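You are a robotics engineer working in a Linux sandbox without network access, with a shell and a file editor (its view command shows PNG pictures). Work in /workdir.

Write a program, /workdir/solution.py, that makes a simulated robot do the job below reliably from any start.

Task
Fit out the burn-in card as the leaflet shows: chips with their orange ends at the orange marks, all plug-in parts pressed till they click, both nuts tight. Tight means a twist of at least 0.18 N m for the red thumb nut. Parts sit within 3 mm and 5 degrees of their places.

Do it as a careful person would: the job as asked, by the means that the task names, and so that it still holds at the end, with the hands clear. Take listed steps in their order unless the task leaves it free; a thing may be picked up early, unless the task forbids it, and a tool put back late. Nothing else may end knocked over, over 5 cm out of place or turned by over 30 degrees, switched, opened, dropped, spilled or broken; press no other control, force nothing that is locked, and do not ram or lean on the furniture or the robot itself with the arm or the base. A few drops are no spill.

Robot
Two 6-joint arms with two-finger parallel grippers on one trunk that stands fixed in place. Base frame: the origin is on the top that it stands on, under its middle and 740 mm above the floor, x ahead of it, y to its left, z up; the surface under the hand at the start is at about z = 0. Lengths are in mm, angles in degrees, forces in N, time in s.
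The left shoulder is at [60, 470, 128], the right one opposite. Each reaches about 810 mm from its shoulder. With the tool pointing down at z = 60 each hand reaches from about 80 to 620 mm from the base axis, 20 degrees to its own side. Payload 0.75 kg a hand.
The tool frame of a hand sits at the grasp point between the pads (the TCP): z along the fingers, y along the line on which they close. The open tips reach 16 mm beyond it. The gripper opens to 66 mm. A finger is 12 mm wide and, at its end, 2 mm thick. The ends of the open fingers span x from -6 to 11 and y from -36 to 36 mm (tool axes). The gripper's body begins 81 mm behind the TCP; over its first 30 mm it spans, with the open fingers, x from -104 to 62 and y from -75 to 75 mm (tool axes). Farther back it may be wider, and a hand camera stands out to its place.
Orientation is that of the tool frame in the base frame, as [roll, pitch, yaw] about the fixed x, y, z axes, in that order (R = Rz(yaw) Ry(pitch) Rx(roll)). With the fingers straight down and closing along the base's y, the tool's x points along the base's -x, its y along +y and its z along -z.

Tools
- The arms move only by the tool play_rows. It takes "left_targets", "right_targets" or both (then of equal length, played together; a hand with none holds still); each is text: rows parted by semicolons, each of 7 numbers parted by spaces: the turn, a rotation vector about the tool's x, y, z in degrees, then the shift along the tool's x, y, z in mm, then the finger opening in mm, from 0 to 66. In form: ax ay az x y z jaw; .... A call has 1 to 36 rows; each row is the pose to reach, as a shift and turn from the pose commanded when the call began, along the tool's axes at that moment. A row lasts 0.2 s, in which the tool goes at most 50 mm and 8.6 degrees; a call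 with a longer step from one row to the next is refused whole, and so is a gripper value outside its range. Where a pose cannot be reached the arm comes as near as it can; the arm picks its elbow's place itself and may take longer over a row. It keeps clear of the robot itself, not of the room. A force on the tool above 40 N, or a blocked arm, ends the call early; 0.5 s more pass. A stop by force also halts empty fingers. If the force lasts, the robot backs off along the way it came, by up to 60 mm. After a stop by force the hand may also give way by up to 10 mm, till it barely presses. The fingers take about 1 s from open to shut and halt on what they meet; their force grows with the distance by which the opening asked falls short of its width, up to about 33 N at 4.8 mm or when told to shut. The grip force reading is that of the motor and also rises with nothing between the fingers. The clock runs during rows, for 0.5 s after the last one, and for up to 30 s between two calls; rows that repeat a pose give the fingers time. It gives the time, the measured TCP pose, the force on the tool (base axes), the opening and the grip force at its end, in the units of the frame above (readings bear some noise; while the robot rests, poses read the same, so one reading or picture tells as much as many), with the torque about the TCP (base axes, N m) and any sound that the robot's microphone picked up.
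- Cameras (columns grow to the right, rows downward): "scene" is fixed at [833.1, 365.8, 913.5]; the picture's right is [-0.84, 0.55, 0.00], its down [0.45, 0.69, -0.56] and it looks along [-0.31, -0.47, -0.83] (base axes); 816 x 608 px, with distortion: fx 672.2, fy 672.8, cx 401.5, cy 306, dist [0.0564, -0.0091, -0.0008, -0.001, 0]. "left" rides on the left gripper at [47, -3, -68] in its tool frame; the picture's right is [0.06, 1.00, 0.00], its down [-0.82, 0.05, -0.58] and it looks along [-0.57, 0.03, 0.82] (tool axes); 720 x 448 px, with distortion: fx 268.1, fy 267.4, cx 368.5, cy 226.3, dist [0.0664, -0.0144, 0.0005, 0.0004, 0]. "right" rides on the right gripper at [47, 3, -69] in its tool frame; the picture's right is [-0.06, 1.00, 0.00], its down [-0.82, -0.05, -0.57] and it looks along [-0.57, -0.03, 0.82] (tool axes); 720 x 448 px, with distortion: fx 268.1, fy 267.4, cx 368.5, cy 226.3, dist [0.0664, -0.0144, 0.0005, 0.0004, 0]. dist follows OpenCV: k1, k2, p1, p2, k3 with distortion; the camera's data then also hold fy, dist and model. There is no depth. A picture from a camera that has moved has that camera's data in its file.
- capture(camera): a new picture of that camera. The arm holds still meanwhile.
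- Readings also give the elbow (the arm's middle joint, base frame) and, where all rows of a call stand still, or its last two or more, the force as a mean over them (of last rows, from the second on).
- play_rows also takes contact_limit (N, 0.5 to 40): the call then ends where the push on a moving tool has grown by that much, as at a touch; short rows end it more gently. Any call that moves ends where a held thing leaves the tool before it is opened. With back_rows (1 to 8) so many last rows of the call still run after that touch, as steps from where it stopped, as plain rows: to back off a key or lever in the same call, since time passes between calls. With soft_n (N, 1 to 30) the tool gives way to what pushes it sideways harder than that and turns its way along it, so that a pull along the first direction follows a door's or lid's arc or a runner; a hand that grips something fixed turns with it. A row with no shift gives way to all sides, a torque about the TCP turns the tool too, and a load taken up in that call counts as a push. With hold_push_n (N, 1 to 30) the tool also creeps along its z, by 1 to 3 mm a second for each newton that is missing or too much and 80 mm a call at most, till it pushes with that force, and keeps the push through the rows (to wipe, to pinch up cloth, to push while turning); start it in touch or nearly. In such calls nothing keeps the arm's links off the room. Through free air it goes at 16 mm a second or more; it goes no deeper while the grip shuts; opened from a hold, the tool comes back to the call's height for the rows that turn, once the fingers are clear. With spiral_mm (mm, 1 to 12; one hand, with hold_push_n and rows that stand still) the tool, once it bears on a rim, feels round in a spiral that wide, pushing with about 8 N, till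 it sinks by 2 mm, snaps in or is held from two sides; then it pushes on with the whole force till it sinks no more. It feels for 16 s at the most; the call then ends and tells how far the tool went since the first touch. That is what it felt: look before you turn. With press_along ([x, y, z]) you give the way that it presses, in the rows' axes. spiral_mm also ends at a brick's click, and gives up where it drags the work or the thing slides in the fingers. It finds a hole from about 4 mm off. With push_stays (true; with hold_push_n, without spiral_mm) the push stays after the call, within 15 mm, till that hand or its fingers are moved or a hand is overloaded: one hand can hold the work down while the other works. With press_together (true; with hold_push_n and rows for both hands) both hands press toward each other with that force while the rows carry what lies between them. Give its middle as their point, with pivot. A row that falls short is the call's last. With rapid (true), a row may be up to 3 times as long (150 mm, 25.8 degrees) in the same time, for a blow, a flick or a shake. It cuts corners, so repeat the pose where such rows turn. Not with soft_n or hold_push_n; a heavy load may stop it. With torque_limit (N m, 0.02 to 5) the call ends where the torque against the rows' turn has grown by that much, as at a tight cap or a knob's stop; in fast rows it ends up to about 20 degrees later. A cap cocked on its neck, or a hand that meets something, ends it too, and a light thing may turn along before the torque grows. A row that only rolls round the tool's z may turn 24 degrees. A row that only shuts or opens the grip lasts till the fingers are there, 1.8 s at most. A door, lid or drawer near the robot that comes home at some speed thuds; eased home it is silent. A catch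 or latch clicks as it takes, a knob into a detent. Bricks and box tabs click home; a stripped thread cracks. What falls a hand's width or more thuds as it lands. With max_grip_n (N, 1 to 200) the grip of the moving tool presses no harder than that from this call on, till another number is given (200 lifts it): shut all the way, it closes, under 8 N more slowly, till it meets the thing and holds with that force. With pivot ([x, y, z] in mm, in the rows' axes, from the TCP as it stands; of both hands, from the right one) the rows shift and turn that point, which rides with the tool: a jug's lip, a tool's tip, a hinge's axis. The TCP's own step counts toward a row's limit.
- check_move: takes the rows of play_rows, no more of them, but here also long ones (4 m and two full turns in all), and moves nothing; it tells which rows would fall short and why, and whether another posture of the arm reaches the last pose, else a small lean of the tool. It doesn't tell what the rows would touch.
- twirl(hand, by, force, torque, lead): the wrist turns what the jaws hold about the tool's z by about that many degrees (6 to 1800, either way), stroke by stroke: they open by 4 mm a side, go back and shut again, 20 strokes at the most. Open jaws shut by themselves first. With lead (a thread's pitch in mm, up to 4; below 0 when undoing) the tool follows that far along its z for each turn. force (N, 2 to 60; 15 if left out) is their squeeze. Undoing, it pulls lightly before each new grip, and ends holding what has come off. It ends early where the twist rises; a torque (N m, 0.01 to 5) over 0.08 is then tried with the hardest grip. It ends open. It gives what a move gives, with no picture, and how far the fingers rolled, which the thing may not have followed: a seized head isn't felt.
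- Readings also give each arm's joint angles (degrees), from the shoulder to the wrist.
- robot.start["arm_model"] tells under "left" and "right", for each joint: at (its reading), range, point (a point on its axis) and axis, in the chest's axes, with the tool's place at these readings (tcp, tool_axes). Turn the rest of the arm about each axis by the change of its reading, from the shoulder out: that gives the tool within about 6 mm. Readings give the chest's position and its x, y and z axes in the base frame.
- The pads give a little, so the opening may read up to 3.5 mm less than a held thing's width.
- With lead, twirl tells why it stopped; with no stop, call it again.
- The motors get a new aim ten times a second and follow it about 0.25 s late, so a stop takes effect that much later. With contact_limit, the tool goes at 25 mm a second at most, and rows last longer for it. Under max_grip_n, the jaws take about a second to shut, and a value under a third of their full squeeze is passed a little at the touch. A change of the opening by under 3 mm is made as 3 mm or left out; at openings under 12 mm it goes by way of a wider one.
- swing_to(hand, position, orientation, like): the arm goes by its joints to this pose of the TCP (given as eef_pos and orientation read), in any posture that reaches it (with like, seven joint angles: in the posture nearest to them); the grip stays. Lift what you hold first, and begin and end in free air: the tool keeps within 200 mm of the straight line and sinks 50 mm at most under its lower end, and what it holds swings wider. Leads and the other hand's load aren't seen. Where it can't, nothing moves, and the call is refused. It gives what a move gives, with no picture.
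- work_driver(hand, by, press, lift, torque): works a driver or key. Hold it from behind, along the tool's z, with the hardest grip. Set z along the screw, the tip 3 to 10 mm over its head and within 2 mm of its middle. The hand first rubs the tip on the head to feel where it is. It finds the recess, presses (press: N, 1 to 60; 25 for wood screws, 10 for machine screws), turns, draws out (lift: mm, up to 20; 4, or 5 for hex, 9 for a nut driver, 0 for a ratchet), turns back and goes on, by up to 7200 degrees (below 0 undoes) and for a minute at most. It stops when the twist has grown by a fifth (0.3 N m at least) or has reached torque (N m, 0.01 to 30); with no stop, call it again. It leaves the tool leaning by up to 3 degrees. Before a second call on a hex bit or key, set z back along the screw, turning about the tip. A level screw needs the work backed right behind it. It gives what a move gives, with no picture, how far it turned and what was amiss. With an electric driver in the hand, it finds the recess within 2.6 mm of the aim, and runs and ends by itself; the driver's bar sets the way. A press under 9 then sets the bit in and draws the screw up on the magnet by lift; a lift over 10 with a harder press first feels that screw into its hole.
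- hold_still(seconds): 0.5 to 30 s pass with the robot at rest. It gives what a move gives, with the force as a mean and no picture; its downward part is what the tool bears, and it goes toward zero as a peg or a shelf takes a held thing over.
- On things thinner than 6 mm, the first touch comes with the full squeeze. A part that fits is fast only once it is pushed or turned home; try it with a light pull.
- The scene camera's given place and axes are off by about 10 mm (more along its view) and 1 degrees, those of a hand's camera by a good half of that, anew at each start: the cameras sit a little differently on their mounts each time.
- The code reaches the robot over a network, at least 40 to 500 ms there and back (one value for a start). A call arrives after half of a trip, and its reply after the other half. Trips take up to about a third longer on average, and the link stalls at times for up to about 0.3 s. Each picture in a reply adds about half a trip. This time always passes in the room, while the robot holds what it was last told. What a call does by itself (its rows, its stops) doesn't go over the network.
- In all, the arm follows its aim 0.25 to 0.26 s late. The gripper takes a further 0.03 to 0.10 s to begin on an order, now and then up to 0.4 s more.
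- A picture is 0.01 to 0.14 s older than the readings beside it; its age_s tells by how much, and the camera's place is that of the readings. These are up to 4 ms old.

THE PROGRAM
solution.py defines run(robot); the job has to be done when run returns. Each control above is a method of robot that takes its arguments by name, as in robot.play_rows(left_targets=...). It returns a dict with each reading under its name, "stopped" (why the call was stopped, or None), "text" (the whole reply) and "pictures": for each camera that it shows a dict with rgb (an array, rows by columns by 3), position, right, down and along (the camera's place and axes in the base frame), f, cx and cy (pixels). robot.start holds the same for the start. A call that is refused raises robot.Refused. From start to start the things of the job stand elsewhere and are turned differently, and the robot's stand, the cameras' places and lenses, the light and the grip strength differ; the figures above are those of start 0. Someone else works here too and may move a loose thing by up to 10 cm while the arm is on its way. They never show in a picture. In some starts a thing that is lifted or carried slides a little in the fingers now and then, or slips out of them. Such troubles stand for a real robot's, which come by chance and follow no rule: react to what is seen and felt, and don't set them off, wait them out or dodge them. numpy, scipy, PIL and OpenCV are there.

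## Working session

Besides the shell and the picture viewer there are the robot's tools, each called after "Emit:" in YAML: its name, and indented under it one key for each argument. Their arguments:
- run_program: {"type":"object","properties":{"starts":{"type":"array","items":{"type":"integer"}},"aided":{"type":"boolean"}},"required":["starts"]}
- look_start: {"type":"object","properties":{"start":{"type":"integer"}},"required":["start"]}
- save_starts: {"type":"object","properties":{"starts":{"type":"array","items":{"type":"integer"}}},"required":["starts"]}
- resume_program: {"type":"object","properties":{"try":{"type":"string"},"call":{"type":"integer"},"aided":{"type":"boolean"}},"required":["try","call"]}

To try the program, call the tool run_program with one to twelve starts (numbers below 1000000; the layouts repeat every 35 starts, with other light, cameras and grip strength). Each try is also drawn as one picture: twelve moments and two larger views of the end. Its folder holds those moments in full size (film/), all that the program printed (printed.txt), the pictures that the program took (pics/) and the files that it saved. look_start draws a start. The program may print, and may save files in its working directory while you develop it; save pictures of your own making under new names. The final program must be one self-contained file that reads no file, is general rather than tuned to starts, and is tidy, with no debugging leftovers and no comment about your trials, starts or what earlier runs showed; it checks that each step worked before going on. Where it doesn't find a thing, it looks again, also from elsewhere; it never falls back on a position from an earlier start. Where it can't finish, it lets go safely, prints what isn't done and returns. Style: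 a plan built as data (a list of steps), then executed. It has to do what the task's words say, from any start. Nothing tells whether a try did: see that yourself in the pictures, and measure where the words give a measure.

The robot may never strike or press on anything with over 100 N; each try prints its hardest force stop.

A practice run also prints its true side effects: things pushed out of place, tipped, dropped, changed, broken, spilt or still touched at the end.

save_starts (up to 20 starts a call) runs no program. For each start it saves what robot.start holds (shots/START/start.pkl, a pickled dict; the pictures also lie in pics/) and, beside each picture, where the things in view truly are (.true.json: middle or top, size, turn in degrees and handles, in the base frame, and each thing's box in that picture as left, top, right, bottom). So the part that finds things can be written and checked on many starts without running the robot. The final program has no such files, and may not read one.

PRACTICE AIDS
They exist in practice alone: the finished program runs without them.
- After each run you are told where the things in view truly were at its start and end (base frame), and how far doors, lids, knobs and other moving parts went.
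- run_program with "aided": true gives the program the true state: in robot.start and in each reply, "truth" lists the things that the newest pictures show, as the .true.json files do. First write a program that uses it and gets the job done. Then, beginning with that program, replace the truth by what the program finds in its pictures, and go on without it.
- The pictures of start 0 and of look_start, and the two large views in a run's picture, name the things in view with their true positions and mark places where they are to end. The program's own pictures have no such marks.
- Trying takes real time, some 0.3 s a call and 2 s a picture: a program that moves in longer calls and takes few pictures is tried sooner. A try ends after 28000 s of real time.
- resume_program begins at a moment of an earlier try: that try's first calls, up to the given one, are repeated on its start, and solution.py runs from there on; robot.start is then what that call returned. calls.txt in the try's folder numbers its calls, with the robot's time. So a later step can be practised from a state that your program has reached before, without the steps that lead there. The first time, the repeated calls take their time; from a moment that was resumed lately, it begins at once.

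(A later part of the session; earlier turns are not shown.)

```bash
cd /workdir; cat src/70_planner.py src/87_fitting.py
```

```text
# ---------------------------------------------------------------- choosing hands and grasps

HOVER = 42.  # how high over a part the hand stops to look
GAPE = 10.  # how much wider than a part the fingers open
REGRASP_COST = 1.
PAD = np.array([(x, 0, z) for z in range(-20, 17) for x in range(-16, 17)
                if -1.5 - .36 * (16.5 - z) < x < 8.3 + .2 * (16.5 - z)])


def upward(pose):
    """That axis of a pose which points up most."""
    axis = np.abs(pose[2, :3]).argmax()
    return pose[:3, axis] * np.sign(pose[2, axis])


def obscurity(kind, grasp):
    """How poorly the camera shows the tilt of a held part, for seeing no more than one face of it."""
    return .3 * ramp(np.abs(unit(carry(grasp, SIGHT[:3, 3]))).max(), .95, .98) * (kind is not BAR)


@dataclass
class Grasps:
    """Ways to hold a part: poses of the tool in the part's frame, the widths held, and how poor each hold is."""
    poses: np.ndarray
    widths: np.ndarray
    flaws: np.ndarray

    @staticmethod
    @functools.cache
    def of(kind):
        """A round part is held on the axis about which the wrist rolls, others by the middle of the fingertips."""
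        poses, widths, flaws = [], [], []
        step, tip = (5, TIP * Z) if kind.sides > 4 else (15, TIP)
        sideways = (0,) if kind.sides > 4 else range(-60, 61, 15) if kind is BAR else (-3, 0, 3)
        for axis in kind.closings:
            across, along = np.delete(np.eye(3), axis, 0)
            face = kind.size * (1, max(np.tan(np.pi / kind.sides), .4), 1) / 2 + 1e-6
            for way, angle, u, v in itertools.product((1, -1), range(0, 360, step), sideways, (-3, 0, 2, 6)):
                closing = way * np.eye(3)[axis]
                pose = frame(np.cross(closing, along), closing, along, u * across + v * along) @ turn(1, angle) @ shift(-tip)
                pad = carry(pose, PAD)
                pad = pad[(np.abs(pad) < face).all(1)]
                if len(pad) >= 35 and (np.abs(carry(pose, HAND_BODY)) > kind.size / 2 + 12).any(1).all():
                    poses.append(pose)
                    widths.append(kind.size[axis])
                    flaws.append(.6 * (1 - ramp(len(pad), 35, 170)) + .04 * np.linalg.norm(pad.mean(0)[:2]) + obscurity(kind, pose))
        return Grasps(np.array(poses), np.array(widths), np.array(flaws))

    @staticmethod
    def pokes(kind):
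        """Poses of the shut fingertips on a part's top, with their lower corner at its middle."""
        yaw, lean = (v.ravel() for v in np.meshgrid(np.arange(0, 360, 15), np.arange(-45, 46, 5)))
        corner = TIP - 4 * np.sign(lean)[:, None] * X
        poses = shift(0, 0, kind.solid(np.eye(4))[:, 2].max()) @ turn(2, yaw) @ turn(1, 180 + lean) @ shift(-corner)
        return Grasps(poses, 0 * yaw, .1 * np.abs(np.sin(np.radians(yaw))))


def hold_costs(arm, space, poses, grasps, care, among=True):
    """How awkward each grasp is at each pose of a part; infinite where the arm cannot take it.

    `care` tells how much a steady, upright hand matters there.
    """
    ups = np.array([upward(pose) for pose in poses])
    costs = np.full((len(poses), len(grasps.poses)), np.inf)
    closing, pointing = (np.einsum("pi,pij,gj->pg", ups, poses[:, :3, :3], grasps.poses[:, :3, axis]) for axis in (1, 2))
    for width in np.unique(grasps.widths):
        which, how = np.nonzero((np.abs(closing) < .2) & (pointing < -.45) & (grasps.widths == width) & among)
        tools = poses[which] @ grasps.poses[how]
        q = arm.model.joints(tools)
        which, how, tools, q = (column[within_limits(q, 2)] for column in (which, how, tools, q))
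        above = arm.model.joints(shift(HOVER * ups[which]) @ tools)
        good = within_limits(above, 2) & (np.abs(q - above).max(1) < 40)
        which, how, q, above = which[good], how[good], q[good], above[good]
        frames, fingers = arm.model.frames(q), finger_points(min(width + GAPE, OPEN), width)
        room = space.clearance(frames, fingers, 2)
        tucked = np.linalg.norm((carry(frames[-1], HAND_BODY) - frames[0][:, None, :3, 3])[..., :2], axis=-1).min(1)
        strain = (ramp(np.minimum(q[:, 4], above[:, 4]), 30, 8) + ramp(np.minimum(q[:, 2], above[:, 2]), 30, 20)
                  + .5 * ramp(np.abs(q[:, 3]), 60, 150) + .2 * ramp(np.abs(q[:, 5]), 90, 170) + 2 * ramp(tucked, 115, 100))
        lean, slant = (np.degrees(np.arccos(np.clip(-frames[-1][:, 2, :3] @ way, -1, 1))) for way in (Z, unit(Z - .58 * X)))
        cramped = space.above(carry(frames[-1], fingers), 5) < -3
        middles, eyes = poses[which, :3, 3], (frames[-1] @ SIGHT)[:, :3, 3]
        hidden = space.above(middles[:, None] + np.linspace(.2, 1, 9)[:, None] * (eyes - middles)[:, None], 2) < 0
        unsteady = (lean / 45) ** 2 + (q[:, 3] / 90) ** 2 + 2.5 * stretch(q) + .6 * hidden
        awkward = .4 * cramped + .6 * strain + care * unsteady + .1 * (slant / 45) ** 2 + arm.aversion(q)
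        costs[which, how] = np.where(room > 0, awkward, np.inf)
    return costs + grasps.flaws / 2


def resting_poses(kind, spots, rests):
    """The poses in which a part may be set down at each spot, given the ways in which it is to lie."""
    yaws = np.arange(0, 180, 5) if kind is BAR else np.arange(0, 360, 30)
    ways = kind.set_on((turn(2, yaws)[:, None] @ rests).reshape(-1, 4, 4), 0)
    return (shift(spots)[:, None] @ ways).reshape(-1, 4, 4)


@dataclass
class Move:
    """One carry of a part: the grasp in its frame, and the pose that it is brought to."""
    arm: Arm
    grasp: np.ndarray
    width: float
    place: np.ndarray
    final: bool
    cost: float


def plan_move(arms, space, part, goals, places, care):
    """The first carry of the cheapest series that brings a part to one of the goals, or None.

    The part may be set down at `places` on its way, to be taken anew by the same hand or the other.
    """
    kind, grasps = part.kind, Grasps.of(part.kind)
    count = len(grasps.poses)

    def costs(poses, weight=.25, among=np.ones(2 * count, bool)):
        return np.hstack([hold_costs(arm, space, poses, grasps, weight, among[k * count:][:count])
                          for k, arm in enumerate(arms)]).astype(np.float32)

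    def move(state, place, final, cost):
        twin = kind.equals[starts[:, state].argmin()]
        return Move(arms[state // count], twin @ grasps.poses[state % count], grasps.widths[state % count],
                    place @ inv(twin), final, cost)

    starts, ends = costs(part.pose @ kind.equals), costs(goals, care)
    first, last = starts.min(0), ends.min(0)
    state = (first + last).argmin()
    best = move(state, goals[ends[:, state].argmin()], True, (first + last)[state])
    useful = np.isfinite(first) | np.isfinite(last)
    handy = np.tile(grasps.flaws < np.median(grasps.flaws), 2)
    table = np.full((len(places), 2 * count), np.inf, np.float32)
    for regrasps, among in ((1, useful), (6, handy & ~useful)):
        if not len(places) or best.cost <= first.min() + last.min() + min(regrasps, 2) * REGRASP_COST + .6:
            break
        table = np.minimum(table, np.vstack([costs(some, among=among) for some in np.split(places, range(36, len(places), 36))]))
        onward = last
        for _ in range(regrasps):
            onward = table + (table + np.minimum(last, onward.reshape(-1, 2 * count).min(0))).min(1, keepdims=True) + REGRASP_COST
        totals = first + onward
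        place, state = np.unravel_index(totals.argmin(), totals.shape)
        if totals[place, state] < best.cost:
            best = move(state, places[place], False, totals[place, state])
    return best if np.isfinite(best.cost) else None


# ---------------------------------------------------------------- fitting parts to the card

GAP = 3.5  # how far over a rim or a stud a part is lined up
HOPS = ((0, 0), (0, 0), (1, 0), (-1, 0), (0, .9), (0, -.9), (1, .9), (-1, -.9), (1, -.9), (-1, .9), (2, 0), (-2, 0))
HELD_PUSHES = (14, 18, 21, 24)
BARE_PUSHES = ((12, 18, 24, 30), (12, 20, 38), (12, 20, 48))  # three tries, as a stop by force may cut one short


def line_up(bench, arm, card, seat, rim):
    """Holds the part just over a rim that lies that high above its seat. Gives the card's pose as it was last seen."""
    for _ in range(5):
        view, before = arm.capture(), arm.tool
        sight_hold(bench, arm, view)
        card, q = sight_card(bench, arm, view, card), arm.model.joints(bench.card @ seat @ inv(arm.hold))
        if not (arm.reaches(q) and bench.space().clearance(arm.model.frames(q), finger_points(arm.width), 0) > -2.5):
            raise Mishap(f"the {arm.part.kind.name} has slid too far in the fingers")
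        arm.approach(shift(0, 0, rim) @ card @ seat @ inv(arm.hold), foot_of(arm), GAP)
        if apart(before, arm.tool)[0] < 4:
            return card
    raise Mishap(f"the {arm.part.kind.name} does not line up with its place")


def proud(arm, place):
    """How far the held part's highest corner is from being down at a place."""
    return (arm.part.kind.solid(arm.tool @ arm.hold) - arm.part.kind.solid(place))[:, 2].max()


def entries(bench, arm, seat, rim, push=0):
    """Lowers the held part past a rim, feeling for the way in. Yields its place whenever it seems to have entered."""
    card, depth = bench.card, 4 if push else np.clip(rim - 4, 6, 11)
    bring(bench, arm, card @ seat, rim + 22)
    for along, across in HOPS:
        card = line_up(bench, arm, card, seat, rim)
        place, tool, foot = card @ seat, card @ seat @ inv(arm.hold), foot_of(arm)
        floor, sideways = carry(tool, foot)[2], unit(tool[:3, 1] * (1, 1, 0))
        tool = shift(across * sideways + along * np.cross(sideways, Z) + rim * Z) @ tool
        arm.trim(tool, foot, turning=min(2, arm.part.kind.size[0] / 57))
        LOG.append(dict(tag="line", hop=(along, across), error=offset(tool @ shift(foot), arm.tool @ shift(foot))))
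        arm.lower(floor + rim - depth, foot)
        touch, aim = arm.height(foot) - floor, arm.aim
        LOG.append(dict(tag="touch", below=rim - touch, error=offset(tool @ shift(foot), arm.tool @ shift(foot))))
        if touch > rim + 5:
            arm.part.oriented = False
            bench.lost.append(place[:3, 3])
            raise Mishap(f"the {arm.part.kind.name} meets something over its place")
        if push:
            arm.press(arm.tool, push, foot)
        sight_hold(bench, arm, arm.capture())
        LOG.append(dict(tag="touch", below=rim - arm.height(foot) + floor, corner=rim - proud(arm, place), error=offset(tool @ shift(foot), arm.tool @ shift(foot)), clicked=arm.clicked))
        if arm.clicked or proud(arm, place) < rim - (.7 if push else min(.45 * depth, 3.5)):
            yield place
        arm.ease(aim, rest=0)
        arm.hang(floor + rim + GAP, foot)


def press_home(arm, point, pushes):
    """Presses harder and harder, till a click is heard, the tool strays, or the force is too much for the arm."""
    contact = arm.tool
    with contextlib.suppress(Mishap):
        for force in pushes:
            if arm.clicked or arm.part and np.linalg.norm(arm.force) > 35:
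                break
            arm.press(contact, force, point, 3 if arm.part else 1)
            strayed = carry(arm.tool, point) - carry(contact, point)
            LOG.append(dict(tag="press", force=force, strayed=strayed, read=arm.force, clicked=arm.clicked))
            if np.linalg.norm(strayed[:2]) > 1.8 or strayed[2] < -8:
                break


def sight_seat(bench, arm, view, part, seat):
    """Measures a part on the card. Gives how it is nudged off its seat, or None where it is not there."""
    card = sight_card(bench, arm, view, bench.card)
    part.pose = card @ inv(bench.card) @ part.pose
    seen = measure(bench, part, view, (1.5, 1.5, .7, .5, .5, 2))
    part.pose = bench.card @ inv(card) @ (part.pose if seen is None else seen)
    LOG.append(dict(tag="off", error=None if seen is None else offset(card @ seat, seen)))
    return None if seen is None else offset(card @ seat, seen)


def sits_right(bench, part, seat, views):
    """Whether a part sits right, by the last picture or else by new ones. If it does not, it counts as loose."""
    for fresh in (not views, True, True):
        if fresh:
            look_anew(bench, part.pose[:3, 3], 150, views)
        part.pose = bench.card @ seat
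        off = sight_seat(bench, bench.active, views[-1], part, seat)
        if off is not None and np.linalg.norm(off[:3]) < 2.5 and np.linalg.norm(off[3:5 + (part.kind is not NUT)]) < 4:
            return True
    bench.done.discard(part.site)
    part.site, part.oriented = None, False
    return False


def tamp(bench, part, seat):
    """Presses a part that stands in its socket with the shut fingertips. Tells whether it is home.

    A click between two calls goes unheard, so a part that is fully down and bears the hardest push is home, too.
    """
    pokes, arms = Grasps.pokes(part.kind), list(bench.arms.values())
    costs = np.array([hold_costs(arm, bench.space(part), part.pose[None], pokes, 2.)[0] for arm in arms])
    which, how = np.unravel_index(costs.argmin(), costs.shape)
    arm, poke = bench.use(arms[which].side), inv(bench.card) @ part.pose @ pokes.poses[how]
    arm.travel(arm.model.joints(shift(0, 0, HOVER) @ bench.card @ poke), bench.space(), OPEN)
    tool, arm.clicked, down = sight_card(bench, arm, arm.capture(), bench.card) @ poke, False, False
    arm.grip(0)
    for pushes in BARE_PUSHES:
        arm.approach(tool, TIP, 6)
        arm.trim(tool, TIP, .5)
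        left = arm.lower(carry(tool, TIP)[2] - 5, TIP) - 5
        LOG.append(dict(tag="note", what="tamp", left=left, over=left + offset(bench.card @ seat, part.pose)[2], lean=np.degrees(np.arccos(-tool[2, 2]))))
        if standing := -3.5 < left < 4:
            down |= abs(left + offset(bench.card @ seat, part.pose)[2]) < 1.3
            press_home(arm, TIP, pushes)
        arm.relax()
        if arm.clicked or not standing:
            break
        arm.rise(12, 8)
        arm.regain_aim()
    with contextlib.suppress(Mishap):
        arm.rise(HOVER, 8)
    return arm.clicked or down


def found_in(bench, step):
    """The part that already stands in a step's place, the right way round; or None."""
    seats = bench.card @ step.seat @ step.kind.equals
    for part in loose_parts(bench, seats[0])[:1]:
        if part.kind is step.kind and apart(part.pose, seats[0])[0] < 10 and inspect(bench, part):
            off = offset(seats, part.pose)
            if ((np.linalg.norm(off[:, :2], axis=1) < 2.5) & (np.linalg.norm(off[:, 3:], axis=1) < 6)).any():
                return part
    return None


def insert(bench, step):
    """Sets a part into its socket and presses it till it clicks, with bare fingertips if the grip does not manage."""
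    arm, seat = fetch(bench, step.kind, step.seat)
    for place in entries(bench, arm, seat, step.rim, 10):
        press_home(arm, foot_of(arm), HELD_PUSHES)
        left = proud(arm, place)
        LOG.append(dict(tag="note", what="pressed", left=left, clicked=arm.clicked))
        if arm.clicked or left < min(4.5, step.rim - 1.5):
            part = let_go(bench, arm, shift(0, 0, 0 if arm.clicked else left) @ bench.card @ seat)
            if arm.clicked or tamp(bench, part, seat):
                return part
            part.oriented = False
            break
    raise Mishap(f"the {step.kind.name} does not click into {step.name}")


def plug_in(bench, step):
    part = found_in(bench, step)
    if part is None or not tamp(bench, part, step.seat):
        part = insert(bench, step)
    part.pose, part.site = bench.card @ step.seat, step.name


def lower_on(bench, step):
    """Lowers a part over what is to keep it in place, lets go, and sees that it sits right."""
    arm, seat = fetch(bench, step.kind, step.seat)
    for place in entries(bench, arm, seat, step.rim):
        foot, tool = foot_of(arm), place @ inv(arm.hold)
        if (left := arm.height(foot) - carry(tool, foot)[2]) > 10:
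            descend(arm, tool, Z, left, foot)
        arm.lower(carry(tool, foot)[2] - 3, foot)
        LOG.append(dict(tag="note", what="laid", left=proud(arm, place), error=offset(place, arm.tool @ arm.hold)))
        if offset(place, arm.tool @ arm.hold)[2] < 2.5:
            part = let_go(bench, arm, bench.card @ seat)
            if sits_right(bench, part, seat, [arm.capture()]):
                return part
            break
    raise Mishap(f"the {step.kind.name} does not go down at {step.name}")


def lay_on(bench, step):
    part = found_in(bench, step)
    if part is None or not sits_right(bench, part, step.seat, []):
        part = lower_on(bench, step)
    part.site, part.seat = step.name, step.seat


def check_sinks(bench, _):
    """Nothing holds the heat sinks down yet, and later they cannot be put right."""
    for part in [part for part in bench.parts if part.kind is SINK and part.site]:
        if not sits_right(bench, part, part.seat, []):
            raise Mishap("a heat sink has shifted")
```

```bash
cd /workdir; cat src/88_nuts.py src/90_plan.py dev/full.py
```

```text
# ---------------------------------------------------------------- turning the nuts

ROLL = np.eye(6)[5]
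STROKE = (-160., 160.)  # of the wrist's roll
FREE_TURN = 1900.  # brings a nut to just over the bar; with both there, the bar stays level as they are tightened
TIGHT = .38  # N m at the wrist, whose own friction takes up to a quarter of that
AXLE = TIP * Z  # the point between the fingertips that the roll leaves in place
AXLE_HEIGHT = 80.  # there upright pads cover a nut all its way down, and clear the bar


def stand_over(bench, nut):
    """Sets open fingers around a nut on its stud, as upright as an arm can, with the wrist's roll on the stud's axis."""
    lean, azimuth = (v.ravel() for v in np.meshgrid(np.arange(0, 21, 2), np.arange(0, 360, 20)))
    stances = shift(.3 * lean[:, None] * Z) @ turn(2, azimuth) @ turn(1, 180 + lean) @ shift(-AXLE)
    stud, space, options = (*STUDS[nut.site], AXLE_HEIGHT), bench.space(nut), []
    for arm in bench.arms.values():
        q = arm.model.joints(shift(carry(bench.card, stud)) @ stances) * (1 - ROLL)
        for k in np.nonzero(within_limits(q, 4))[0]:
            options.append((lean[k] + 20 * stretch(q[k]) + 8 * ramp(q[k, 4], 30, 8) + 4 * arm.aversion(q[k] + STROKE[0] * ROLL), arm, q[k]))
    for _, arm, q in sorted(options, key=lambda option: option[0]):
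        frames = arm.model.frames(q + np.arange(0, 360, 30)[:, None] * ROLL)
        if (space.clearance(frames, finger_points(NUT.size[0] + GAPE)[:1], 0) > 0).all():
            break
    else:
        raise Mishap("no hand can stand over the nut")
    arm, q = bench.use(arm.side), q + STROKE[0] * ROLL
    stance = shift(-carry(bench.card, stud)) @ arm.model.tool(q)
    arm.travel(q - 6 * SHOULDER, bench.space(), OPEN)
    tool = shift(carry(sight_card(bench, arm, arm.capture(), bench.card), stud)) @ stance
    LOG.append(dict(tag="note", what="stance", side=arm.side, q=q, lean=np.degrees(np.arccos(np.clip(-tool[2, 2], -1, 1)))))
    arm.approach(tool, AXLE, 22, NUT.size[0] + GAPE)
    if descend(arm, tool, Z, 18, AXLE) > 4:
        raise Mishap("the fingers met something beside the nut")
    return arm, tool


def astray(arm, tool):
    """Whether the fingertips are too far from where a stance has them."""
    error = carry(arm.tool, AXLE) - carry(tool, AXLE)
    LOG.append(dict(tag="note", what="axle", error=error))
    return np.linalg.norm(error[:2]) > 2 or not -3 < error[2] < 2


def clasp(bench, arm, tool, nut, squeeze):
    """Winds the open hand back for a stroke, clear of the bar, and shuts it on the nut."""
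    height = carry(tool, AXLE)[2]
    if arm.height(AXLE) < height - 3:
        arm.hang(height, AXLE)
    wind(arm, STROKE[0])
    for tries in range(6):
        if not astray(arm, tool):
            break
        arm.hang(height, AXLE)
        if tries or astray(arm, tool):
            arm.trim(tool, AXLE, .6, 0.)
    else:
        raise Mishap("the hand does not keep its place at the nut")
    arm.grip(0, squeeze)
    if abs(arm.width - NUT.size[0]) > 5:
        if arm.width < NUT.size[0] / 2 and not nut.turned:
            bench.forget(nut)
        unhand(arm)
        raise Mishap("the fingers did not close on the nut as they should")


def wind(arm, angle):
    """Rolls the wrist's aim to an angle, the other joints slack lest they sag. Gives the twist that is left, in N m."""
    arm.play([np.where(ROLL, roll, arm.slack()) for roll in (arm.aim, angle)], rest=1)
    return np.radians(arm.aim - arm.q - arm.lag(arm.q, True))[5] * arm.STIFFNESS[5]


def unhand(arm):
    arm.play([np.where(ROLL, arm.q, arm.aim)])
    arm.grip(NUT.size[0] + GAPE - 2)


def run_down(bench, step):
    """Turns a nut down its stud, with a grip so light that it slips if the nut meets the bar early."""
    nut = bench.fitted(step.after)
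    while nut.turned < FREE_TURN:
        arm, tool = stand_over(bench, nut)
        while nut.turned < FREE_TURN and arm.aim_known:
            clasp(bench, arm, tool, nut, 4)
            with contextlib.suppress(Mishap):
                wind(arm, min(STROKE[1], STROKE[0] + FREE_TURN - nut.turned + 20))
            nut.turned += max(arm.q[5] - STROKE[0], 120)
            LOG.append(dict(tag="note", what="stroke", width=arm.width, turned=nut.turned))
            unhand(arm)
        arm.rise(HOVER, 8)


def tighten(bench, step):
    """Turns a nut on in short steps, with the hardest grip, till it takes the full twist; and sees that it is down."""
    nut = bench.fitted(step.after)
    arm, tool = stand_over(bench, nut)
    for _ in range(10):
        clasp(bench, arm, tool, nut, 200)
        twists = [0.]
        while twists[-1] < TIGHT and arm.aim[5] < STROKE[1]:
            onward = np.clip(45 * (TIGHT + .1 - twists[-1]), 4, 20) if len(twists) > 1 else 8
            twists.append(wind(arm, min(arm.aim[5] + onward, STROKE[1])))
        clear_of_bar = arm.height(AXLE) > carry(tool, AXLE)[2] - 5
        LOG.append(dict(tag="note", what="twists", twists=np.round(twists, 2).tolist(), error=carry(arm.tool, AXLE) - carry(tool, AXLE)))
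        unhand(arm)
        if twists[-1] >= TIGHT and clear_of_bar:
            break
    else:
        raise Mishap("the nut does not get tight")
    arm.rise(HOVER, 8)
    nut.pose = bench.card @ step.seat
    off = sight_seat(bench, arm, arm.capture(), nut, step.seat)
    if off is not None and off[2] > 3:
        raise Mishap("the nut binds before it is down")


# ---------------------------------------------------------------- the plan

TRIES = 8  # for each step


@dataclass(eq=False)
class Step:
    """One line of the plan."""
    name: str
    action: callable
    kind: Kind = None
    seat: np.ndarray = None  # the pose of the fitted part in the card's frame
    rim: float = 0.  # how high over its seat the part meets what keeps it in place
    after: str = None  # the step whose work this one finishes

    def __str__(self):
        return f"{self.kind.name} at {self.name}" if self.kind else self.name


def seat_of(kind, place, foot, yaw=0):
    return shift(*place[:2], BOARD_Z + foot - kind.foot) @ turn(2, yaw)


def plugging(name, kind, foot=1.4, yaw=0):
    return Step(name, plug_in, kind, seat_of(kind, SOCKETS[name], foot, yaw), SOCKETS[name][4] - foot)


def laying(name, kind, place, foot, rim, yaw=0):
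    """The heights of the part's foot and of the rim count from the board."""
    return Step(name, lay_on, kind, seat_of(kind, place, foot, yaw), rim - foot)


def find_bearings(bench, _):
    bench.clear_view()
    bench.take_bearings()


def calibrate(bench, step):
    bench.calibrate(step.name.split()[1])


def find_all(bench, _):
    recognise(bench, list(survey(bench)))
    search(bench)


PLAN = [
    Step("find the card", find_bearings),
    Step("calibrate left arm", calibrate),
    Step("calibrate right arm", calibrate),
    Step("find the parts", find_all),
    *[plugging(name, CHIP, foot=.7) for name in ("U1", "U2", "U3", "U4")],
    *[laying(f"the top of {name}", SINK, SOCKETS[name], 10.4, 15.5) for name in ("U1", "U2", "U3", "U4")],
    Step("check the heat sinks", check_sinks),
    laying("the studs", BAR, np.mean(list(STUDS.values()), 0), 38.4, STUD_TOP - BOARD_Z, yaw=90),
    *[laying(name, NUT, place, 55.4, STUD_TOP - BOARD_Z) for name, place in STUDS.items()],
    *[Step(f"run the nut at {name} down", run_down, after=name) for name in ("S1", "S2")],
    *[Step(f"{verb} the nut at {name}", tighten, seat=seat_of(NUT, STUDS[name], 48.4), after=name)
      for verb in ("tighten", "retighten") for name in ("S2", "S1")],
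    plugging("R1", YELLOW_LOAD),
    plugging("R2", RED_LOAD),
    plugging("R3", WHITE_LOAD),
    plugging("R4", BLUE_LOAD),
    plugging("F1", FUSE, yaw=90),
    plugging("F2", FUSE, yaw=90),
    plugging("K1", RELAY, yaw=90),
    plugging("J1", PLUG),
    plugging("J2", PLUG),
]


def free_hands(bench):
    """Gets the hands empty and into free air."""
    arm = max(bench.arms.values(), key=lambda arm: (bool(arm.part), arm is bench.active))
    if arm.part:
        arm.relax()
        arm.grip(0)
        if arm.width < arm.held_width - 5:
            bench.lost.append((arm.tool @ arm.hold)[:3, 3])
            arm.part = None
    elif 10 < arm.width < OPEN - 5 and arm.jaw < arm.width - 3:
        arm.grip(arm.width + GAPE)
    if carry(arm.tool, TIP)[2] < STUD_TOP + 20:
        arm.rise(HOVER, 8)
    if bench.card_lost:
        bench.find_card_again()
    if arm.part:
        put_aside(bench, bench.use(arm.side))


def recover(bench):
    """Makes ready for another try."""
    if "find the card" in bench.done:
        free_hands(bench)
    if "find the parts" in bench.done:
        search(bench)


def withdraw(bench):
    """Sets down whatever is held, and parks both hands."""
    for _ in range(TRIES * ("find the card" in bench.done)):
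            free_hands(bench)
            bench.use(None)
            return


def run(robot):
    bench, mishaps, troubled = Bench(robot), collections.Counter(), False
    while (undone := [step for step in PLAN if step.name not in bench.done]) and mishaps[undone[0]] < TRIES:
        step = undone[0]
        try:
            if troubled:
                recover(bench)
            troubled = False
            step.action(bench, step)
            bench.note_done(step.name)
        except Exception as mishap:  # whatever it is, the hands have to be freed
            print(f"{step}: {mishap}")
            bench.note_mishap()
            mishaps[step], troubled = mishaps[step] + 1, True
    withdraw(bench)
    print("Not done: " + "; ".join(map(str, undone)) if undone else "The card is fitted out.")
SKIP = ()
DROPS = {}
if os.path.exists("/workdir/drops.txt"): DROPS = eval(open("/workdir/drops.txt").read())
RNG = np.random.default_rng(0); DROP = [0.]
_follow = Arm.follow
def drop_follow(self, path, speed, jaw=None):
    if self.part and sys._getframe(1).f_code.co_name == "travel" and len(path) > 20 and RNG.random() < DROP[0]:
        k = int(len(path) * min(1, .3 + .85 * RNG.random()))
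        _follow(self, path[:k], speed, jaw); trace("FORCED DROP", self.part.kind.name, (self.tool @ self.hold)[:3, 3], carry(inv(BENCH[0].card), (self.tool @ self.hold)[:3, 3]))
        self.play([self.aim], self.width + 14, rest=2); raise Mishap("forced drop")
    return _follow(self, path, speed, jaw)
Arm.follow = drop_follow
def run(robot):
    global RNG
    t0 = time.time(); bench, mishaps, troubled, failed = begin(robot), collections.Counter(), False, []
    name = os.getcwd().split("start")[-1]; trace(os.getcwd(), sys.argv, [k for k in robot.start if "eef" not in k][:30])
    key = round(robot.start["left_eef_pos"][0] + robot.start["right_eef_pos"][1]); RNG = np.random.default_rng(abs(key)); DROP[0] = DROPS.get(key, DROPS.get(key + 1, DROPS.get(key - 1, DROPS.get("all", 0.)))); trace("key", key, DROP)
    try:
        while undone := [step for step in PLAN if step.name not in bench.done and step not in failed and step.name not in SKIP]:
            step = undone[0]
            try:
                if troubled: checkpoint(bench, "recover"); recover(bench)
                troubled = False
                checkpoint(bench, str(step))
                step.action(bench, step)
                bench.note_done(step.name)
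            except Exception as mishap:
                if not isinstance(mishap, (Mishap, robot.Refused)): traceback.print_exc(file=TRACE); print("CRASH")
                print(SPY.n, step.name[-6:], str(mishap).replace("stopped: stopped in row", "")[:64]); trace("MISHAP", mishap); bench.note_mishap()
                mishaps[step], troubled = mishaps[step] + (str(mishap) != "forced drop"), True
                if mishaps[step] >= 4: failed.append(step)
                if len(failed) > 1 or SPY.t > 4300: break
        withdraw(bench)
    except Exception:
        traceback.print_exc(file=TRACE); print(traceback.format_exc()[-300:])
    checkpoint(bench, "end"); print("FAILED" if failed else "ok", [s.name for s in failed], "calls", SPY.n, "sim %d real %d cpu %d" % (SPY.t, time.time() - t0, time.process_time()))
```

```bash
cd /workdir; grep -n "def fit_edges" -A48 src/30_view.py; cat src/80_bench.py
```

```text
189:def fit_edges(views, model, pose, spread, radii, least=3., prior=None):
190-    """Fits the pose of a model, given as model(eye) -> Edges in its own frame, to pictures.
191-
192-    `spread` tells how far each of the six nudges from `prior` (the start, if left out) is likely to go.
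193-    """
194-    prior = pose if prior is None else prior
195-    stiffness = np.diag(1 / np.asarray(spread, float) ** 2) if np.ndim(spread) == 1 else np.linalg.inv(spread)
196-    information, hits, seen = np.zeros((6, 6)), 0, 0
197-    for radius in radii:
198-        rows, gaps, seen = [np.zeros((0, 6))], [np.zeros(0)], 0
199-        for view in views:
200-            edges = model(carry(inv(pose), view.eye)).moved(pose)
201-            edges = edges.only(view.shows(edges.points)) if len(edges.points) else edges
202-            if not len(edges.points):
203-                continue
204-            normal, found, strength, visible = seek_edges(view, edges, radius)
205-            good = visible & (strength > least)
206-            points = edges.points[good]
207-            slope = view.project(points[:, None] + .05 * np.eye(3)) - view.project(points)[:, None]
208-            slope = (slope * normal[good][:, None]).sum(2) / .05
209-            rows.append(np.hstack([slope, np.radians(np.cross(points - pose[:3, 3], slope))]))
210-            gaps.append(found[good])
211-            seen += visible.sum()
212-        rows, gaps = np.vstack(rows), np.concatenate(gaps)
213-        strayed, step, noise = offset(prior, pose), np.zeros(6), max(.5, radius / 4)
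214-        for _ in range(5):
215-            weights = 1 / (noise ** 2 + (gaps - rows @ step) ** 2)
216-            information = rows.T @ (rows * weights[:, None])
217-            step = np.linalg.solve(information + stiffness, rows.T @ (weights * gaps) - stiffness @ strayed)
218-        pose = nudge(pose, step)
219-        hits = int((np.abs(gaps - rows @ step) < .8).sum())
220-    return Fit(pose, information, hits, int(seen))
221-


# ---------------------------------------------------------------- the workplace

LEVEL = np.cos(np.radians(4))


class Bench:
    """The robot and all that it knows about its table. The card's pose anchors the frame of every measurement."""

    def __init__(self, robot):
        self.robot = robot
        self.arms = {side: Arm(robot, side) for side in ("left", "right")}
        self.card = self.leaflet = self.table = self.scene_pose = self.active = None
        self.trays, self.parts, self.fixtures = [], [], []
        self.lost = []  # where parts have gone missing
        self.card_lost = False
        self.done = set()  # names of steps

    def space(self, without=None):
        solids = card_solids(self.card) + leaflet_solids(self.leaflet) + self.fixtures
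        solids += [solid for tray in self.trays for solid in tray_solids(*tray)]
        solids += [part.solid() for part in self.parts if part is not without]
        ring = carry(turn(2, np.arange(0, 360, 30)), [X])[:, 0]
        bases = [arm.model.base()[:3, 3] * (1, 1, 0) + radius * ring + top * Z
                 for arm in self.arms.values() for radius, top in ((104, 25), (78, 170))]
        return Space(solids, bases)

    def places(self, part, anyhow=False):
        """Poses in which a part can be set down for a new grasp: on flat ground, with room around it."""
        kind, (x, y), space = part.kind, self.card[:2, 3], self.space(part)
        rests = [np.eye(4)]
        if kind is not BAR and (anyhow or not kind.squat or part.pose[2, 2] < -.5):
            rests += [turn(axis, angle) for axis in range(1 + anyhow) for angle in (90, -90)]
        room, count, spacing = (20, 300, 15) if kind is BAR else (kind.size[:2].max() / 2 + 13, 20, 70)
        poses = resting_poses(kind, space.open_spots((x - 220, y - 400), (x + 120, y + 400), room, count, spacing), rests)
        poses = poses[space.above(carry(poses, kind.rims.only(slice(None, None, 3)).points), 9) > -9.5]
        return (poses[:100, None] @ kind.equals[:2]).reshape(-1, 4, 4) if kind is BAR else poses

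    def seats(self, kind):
        """The poses in which a part would stand if it fell into one of its free places, either way round."""
        seats = [shift(0, 0, step.rim / 2 * (step.action is plug_in)) @ self.card @ step.seat @ turn(2, yaw)
                 for step in PLAN if step.kind is kind and step.name not in self.done for yaw in (0, 180)]
        return np.reshape(seats, (-1, 4, 4))

    def fitted(self, site):
        for part in self.parts:
            if part.site == site:
                return part
        raise Mishap(f"nothing is fitted at {site}")

    def forget(self, part):
        """Notes that a part is no longer where it was."""
        self.parts.remove(part)
        self.done.discard(part.site)
        self.lost.append(part.pose[:3, 3])

    def note_done(self, name):
        self.done.add(name)
        for arm in self.arms.values():
            arm.shunned = []

    def note_mishap(self):
        if self.active:
            self.active.shunned.append(self.active.q)

    def move_card(self, pose):
        """Notes that the card stands elsewhere now, with all that is on it."""
        for part in self.parts:
            if self.on_card(part.pose[:3, 3]):
                part.pose = level(pose) @ inv(self.card) @ part.pose
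        self.card = level(pose)

    def find_card_again(self):
        self.use(None)
        fit = find_card(self.scene(), .4)
        if fit is None:
            raise Mishap("the card is not to be seen")
        self.move_card(fit.pose)
        self.card_lost = False

    def clear_view(self):
        """Lifts both hands off the table's middle before anything on it is known."""
        for arm in self.arms.values():
            arm.aim = arm.q - 8 * SHOULDER
            arm.regain_aim()
            arm.travel(arm.parked, Space([block(shift(250, 0, 100), (300, 700, 200))]))

    def scene(self):
        view = View(self.robot.capture(camera="scene")["pictures"]["scene"])
        view.pose = view.pose if self.scene_pose is None else self.scene_pose
        return view

    def take_bearings(self):
        view = self.scene()
        fit = find_card(view, .55)
        if fit is None:
            raise Mishap("the card is not to be seen")
        sight = fit.pose[:3, 3] - view.eye
        self.card = level(shift(-sight * fit.pose[2, 3] / sight[2]) @ fit.pose)
        view.pose = self.scene_pose = self.card @ inv(fit.pose) @ view.pose
        self.leaflet, self.trays, self.table = find_leaflet(view), find_trays(view), find_table(view, self.card)
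        if self.leaflet is None:
            raise Mishap("the leaflet is not to be seen")

    def use(self, side):
        """Gives one arm the table to itself, or parks both."""
        for arm in self.arms.values():
            if arm.side != side and not arm.parks(arm.q):
                arm.travel(arm.parked, self.space())
        if side and self.arms[side] is not self.active:
            self.arms[side].aim_known = False  # a stop of either arm resets the aims of both
        self.active = self.arms.get(side)
        return self.active

    def learn_fingers(self, arm, view):
        """Finds where the camera sits on the hand."""
        edges = finger_edges(view.opening)
        bare = view.unmasked(arm.model.mount())
        starts = shift(steps_around(6) if not arm.model.finger_sights else np.zeros((1, 3)))
        radii = (3, 2) if arm.model.finger_sights else (16, 10, 6, 4, 3, 2)
        fit = best_fit([bare], lambda eye: edges, starts, [6, 6, 6, .6, .6, .6], radii, .9, least=6., prior=np.eye(4))
        if fit.hits >= 48:
            arm.model.add_fingers(bare, fit)
            arm.place_view(view)

    def learn_card(self, arm, view):
        """Improves an arm's calibration by a picture of the card. Gives the fit, or None where it is poor."""
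        known = len(arm.model.card_sights)
        turns = steps_around(3, (3, 3, 0) if known < 2 else (1, 1, 0) if known < 6 else (0, 0, 0))
        starts = [view.pose @ twist([0, 0, 0, *step]) @ inv(view.pose) @ self.card for step in turns]
        radii, spread = ((14, 10, 6, 4, 3, 2, 2), [30, 30, 30, 6, 6, 6]) if known < 6 else ((5, 3, 2, 2), [4, 4, 4, 1, 1, 1])
        fit = best_fit([view], card_edges, starts, spread, radii, .8)
        if fit.share < .65 or fit.hits < 60:
            return None
        arm.model.add_card(view.q, view, fit, self.card)
        arm.place_view(view)
        return fit

    def calibrate(self, side, count=9):
        """Shows the card to a hand's camera from postures that differ as much as they can."""
        arm, space = self.use(side), self.space()
        target = carry(self.card, (0, 40 * np.sign(arm.shoulder[1]), BOARD_Z))
        visited = []
        while len(arm.model.card_sights) < count:
            if len(visited) > 2 * count:
                raise Mishap(f"the {side} camera does not make out the card")
            settled = len(arm.model.card_sights) >= 3
            options = [arm.viewpoints(target, distance, (0, 15, 30, 45), space, 25 if settled else 55)
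                       for distance in (200, 260, 330)]
            q, sights = (np.vstack(column) for column in zip(*options))
            novelty = np.min([np.linalg.norm((q - old) * (2, 2, 1, 1, 1, .4), axis=1) for old in visited], 0) if visited else 0
            visited.append(q[np.argmax(novelty * (.3 + settled) - 60 * sights[:, 2] - .15 * np.abs(q - arm.q).max(1))])
            arm.travel(visited[-1], space, OPEN if len(visited) % 3 else 30., 20 if settled else 45)
            view = arm.capture()
            self.learn_fingers(arm, view)
            self.learn_card(arm, view)

    def floor(self, point):
        """The height of the card, the tray or the table under a point."""
        in_tray = any((np.abs(carry(inv(pose), point))[:2] < np.array(size) / 2).all() for pose, size in self.trays)
        return BOARD_Z if self.on_card(point) else TRAY_FLOOR * in_tray

    def on_card(self, point):
        return (np.abs(carry(inv(self.card), point)) < np.array(CARD_SIZE) / 2)[:2].all()

    def on_table(self, point):
        """Whether a loose part may be at a point: not off the table, nor on the leaflet or an arm's base."""
        leaflet = carry(inv(self.leaflet), point)
        return (cv2.pointPolygonTest(self.table, tuple(point[:2]), True) > -5 and not (leaflet[0] < 0 and abs(leaflet[1]) < 210)
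                and all(np.linalg.norm((point - arm.model.base()[:3, 3])[:2]) > 95 for arm in self.arms.values()))

    def unexplained(self, view):
        """A picture without the known things that might pass for a part. Whatever has colour may lie on a socket."""
        walls = tray_solids(self.card, CARD_SIZE[:2], BOARD_Z)[:4]
        marks = [block(self.card @ shift(MARK[0], y, BOARD_Z), (*MARK[1:], 0)) for y in CHANNELS]
        known = walls + marks + self.fixtures + [part.solid() for part in self.parts] + [np.vstack(leaflet_solids(self.leaflet))]
        view = view.without(known, 2)
        view.free &= view.without(card_solids(self.card)[1:], 2).free | (view.likeness("drab") < 30)
        return view

    def unobstructed(self, view, part):
        """A picture without the things that may hide a part, or blend with it."""
        middle, foot = part.pose[:3, 3], part.solid()[:, 2].min()
        solids = [np.vstack(leaflet_solids(self.leaflet))]
        if not self.on_card(middle) and self.on_card(view.at_height(view.project(middle * (1, 1, 0)), BOARD_Z)):
            solids.append(card_solids(self.card)[0])
        for other in self.parts:
            nearer = np.linalg.norm(other.pose[:3, 3] - view.eye) < np.linalg.norm(middle - view.eye)
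            if other is not part and other.pose[2, 3] > foot and (nearer or other.kind.colour == part.kind.colour):
                solids.append(other.solid())
        return view.without(solids)

    def missing(self):
        """How many parts of each kind are neither in sight nor in a hand."""
        known = [part.kind for part in self.parts] + [arm.part.kind for arm in self.arms.values() if arm.part]
        return {kind: kind.count - known.count(kind) for kind in KINDS if known.count(kind) < kind.count}

    def at_rest(self, kind, pose):
        """A measured pose, set level on the table or a tray if it nearly is so."""
        up, floor = upward(pose), self.floor(pose[:3, 3])
        if kind.flips and pose[2, 2] < -.5:
            pose = pose @ turn(0, 180)
        lowest = kind.solid(pose)[:, 2].min()
        if up[2] < LEVEL or kind is BAR:
            return shift(0, 0, max(0, -lowest)) @ pose
        pose = nudge(pose, [0, 0, 0, *np.degrees(np.cross(up, Z))])
        return kind.set_on(pose, floor) if lowest < floor + 2.5 else pose
```

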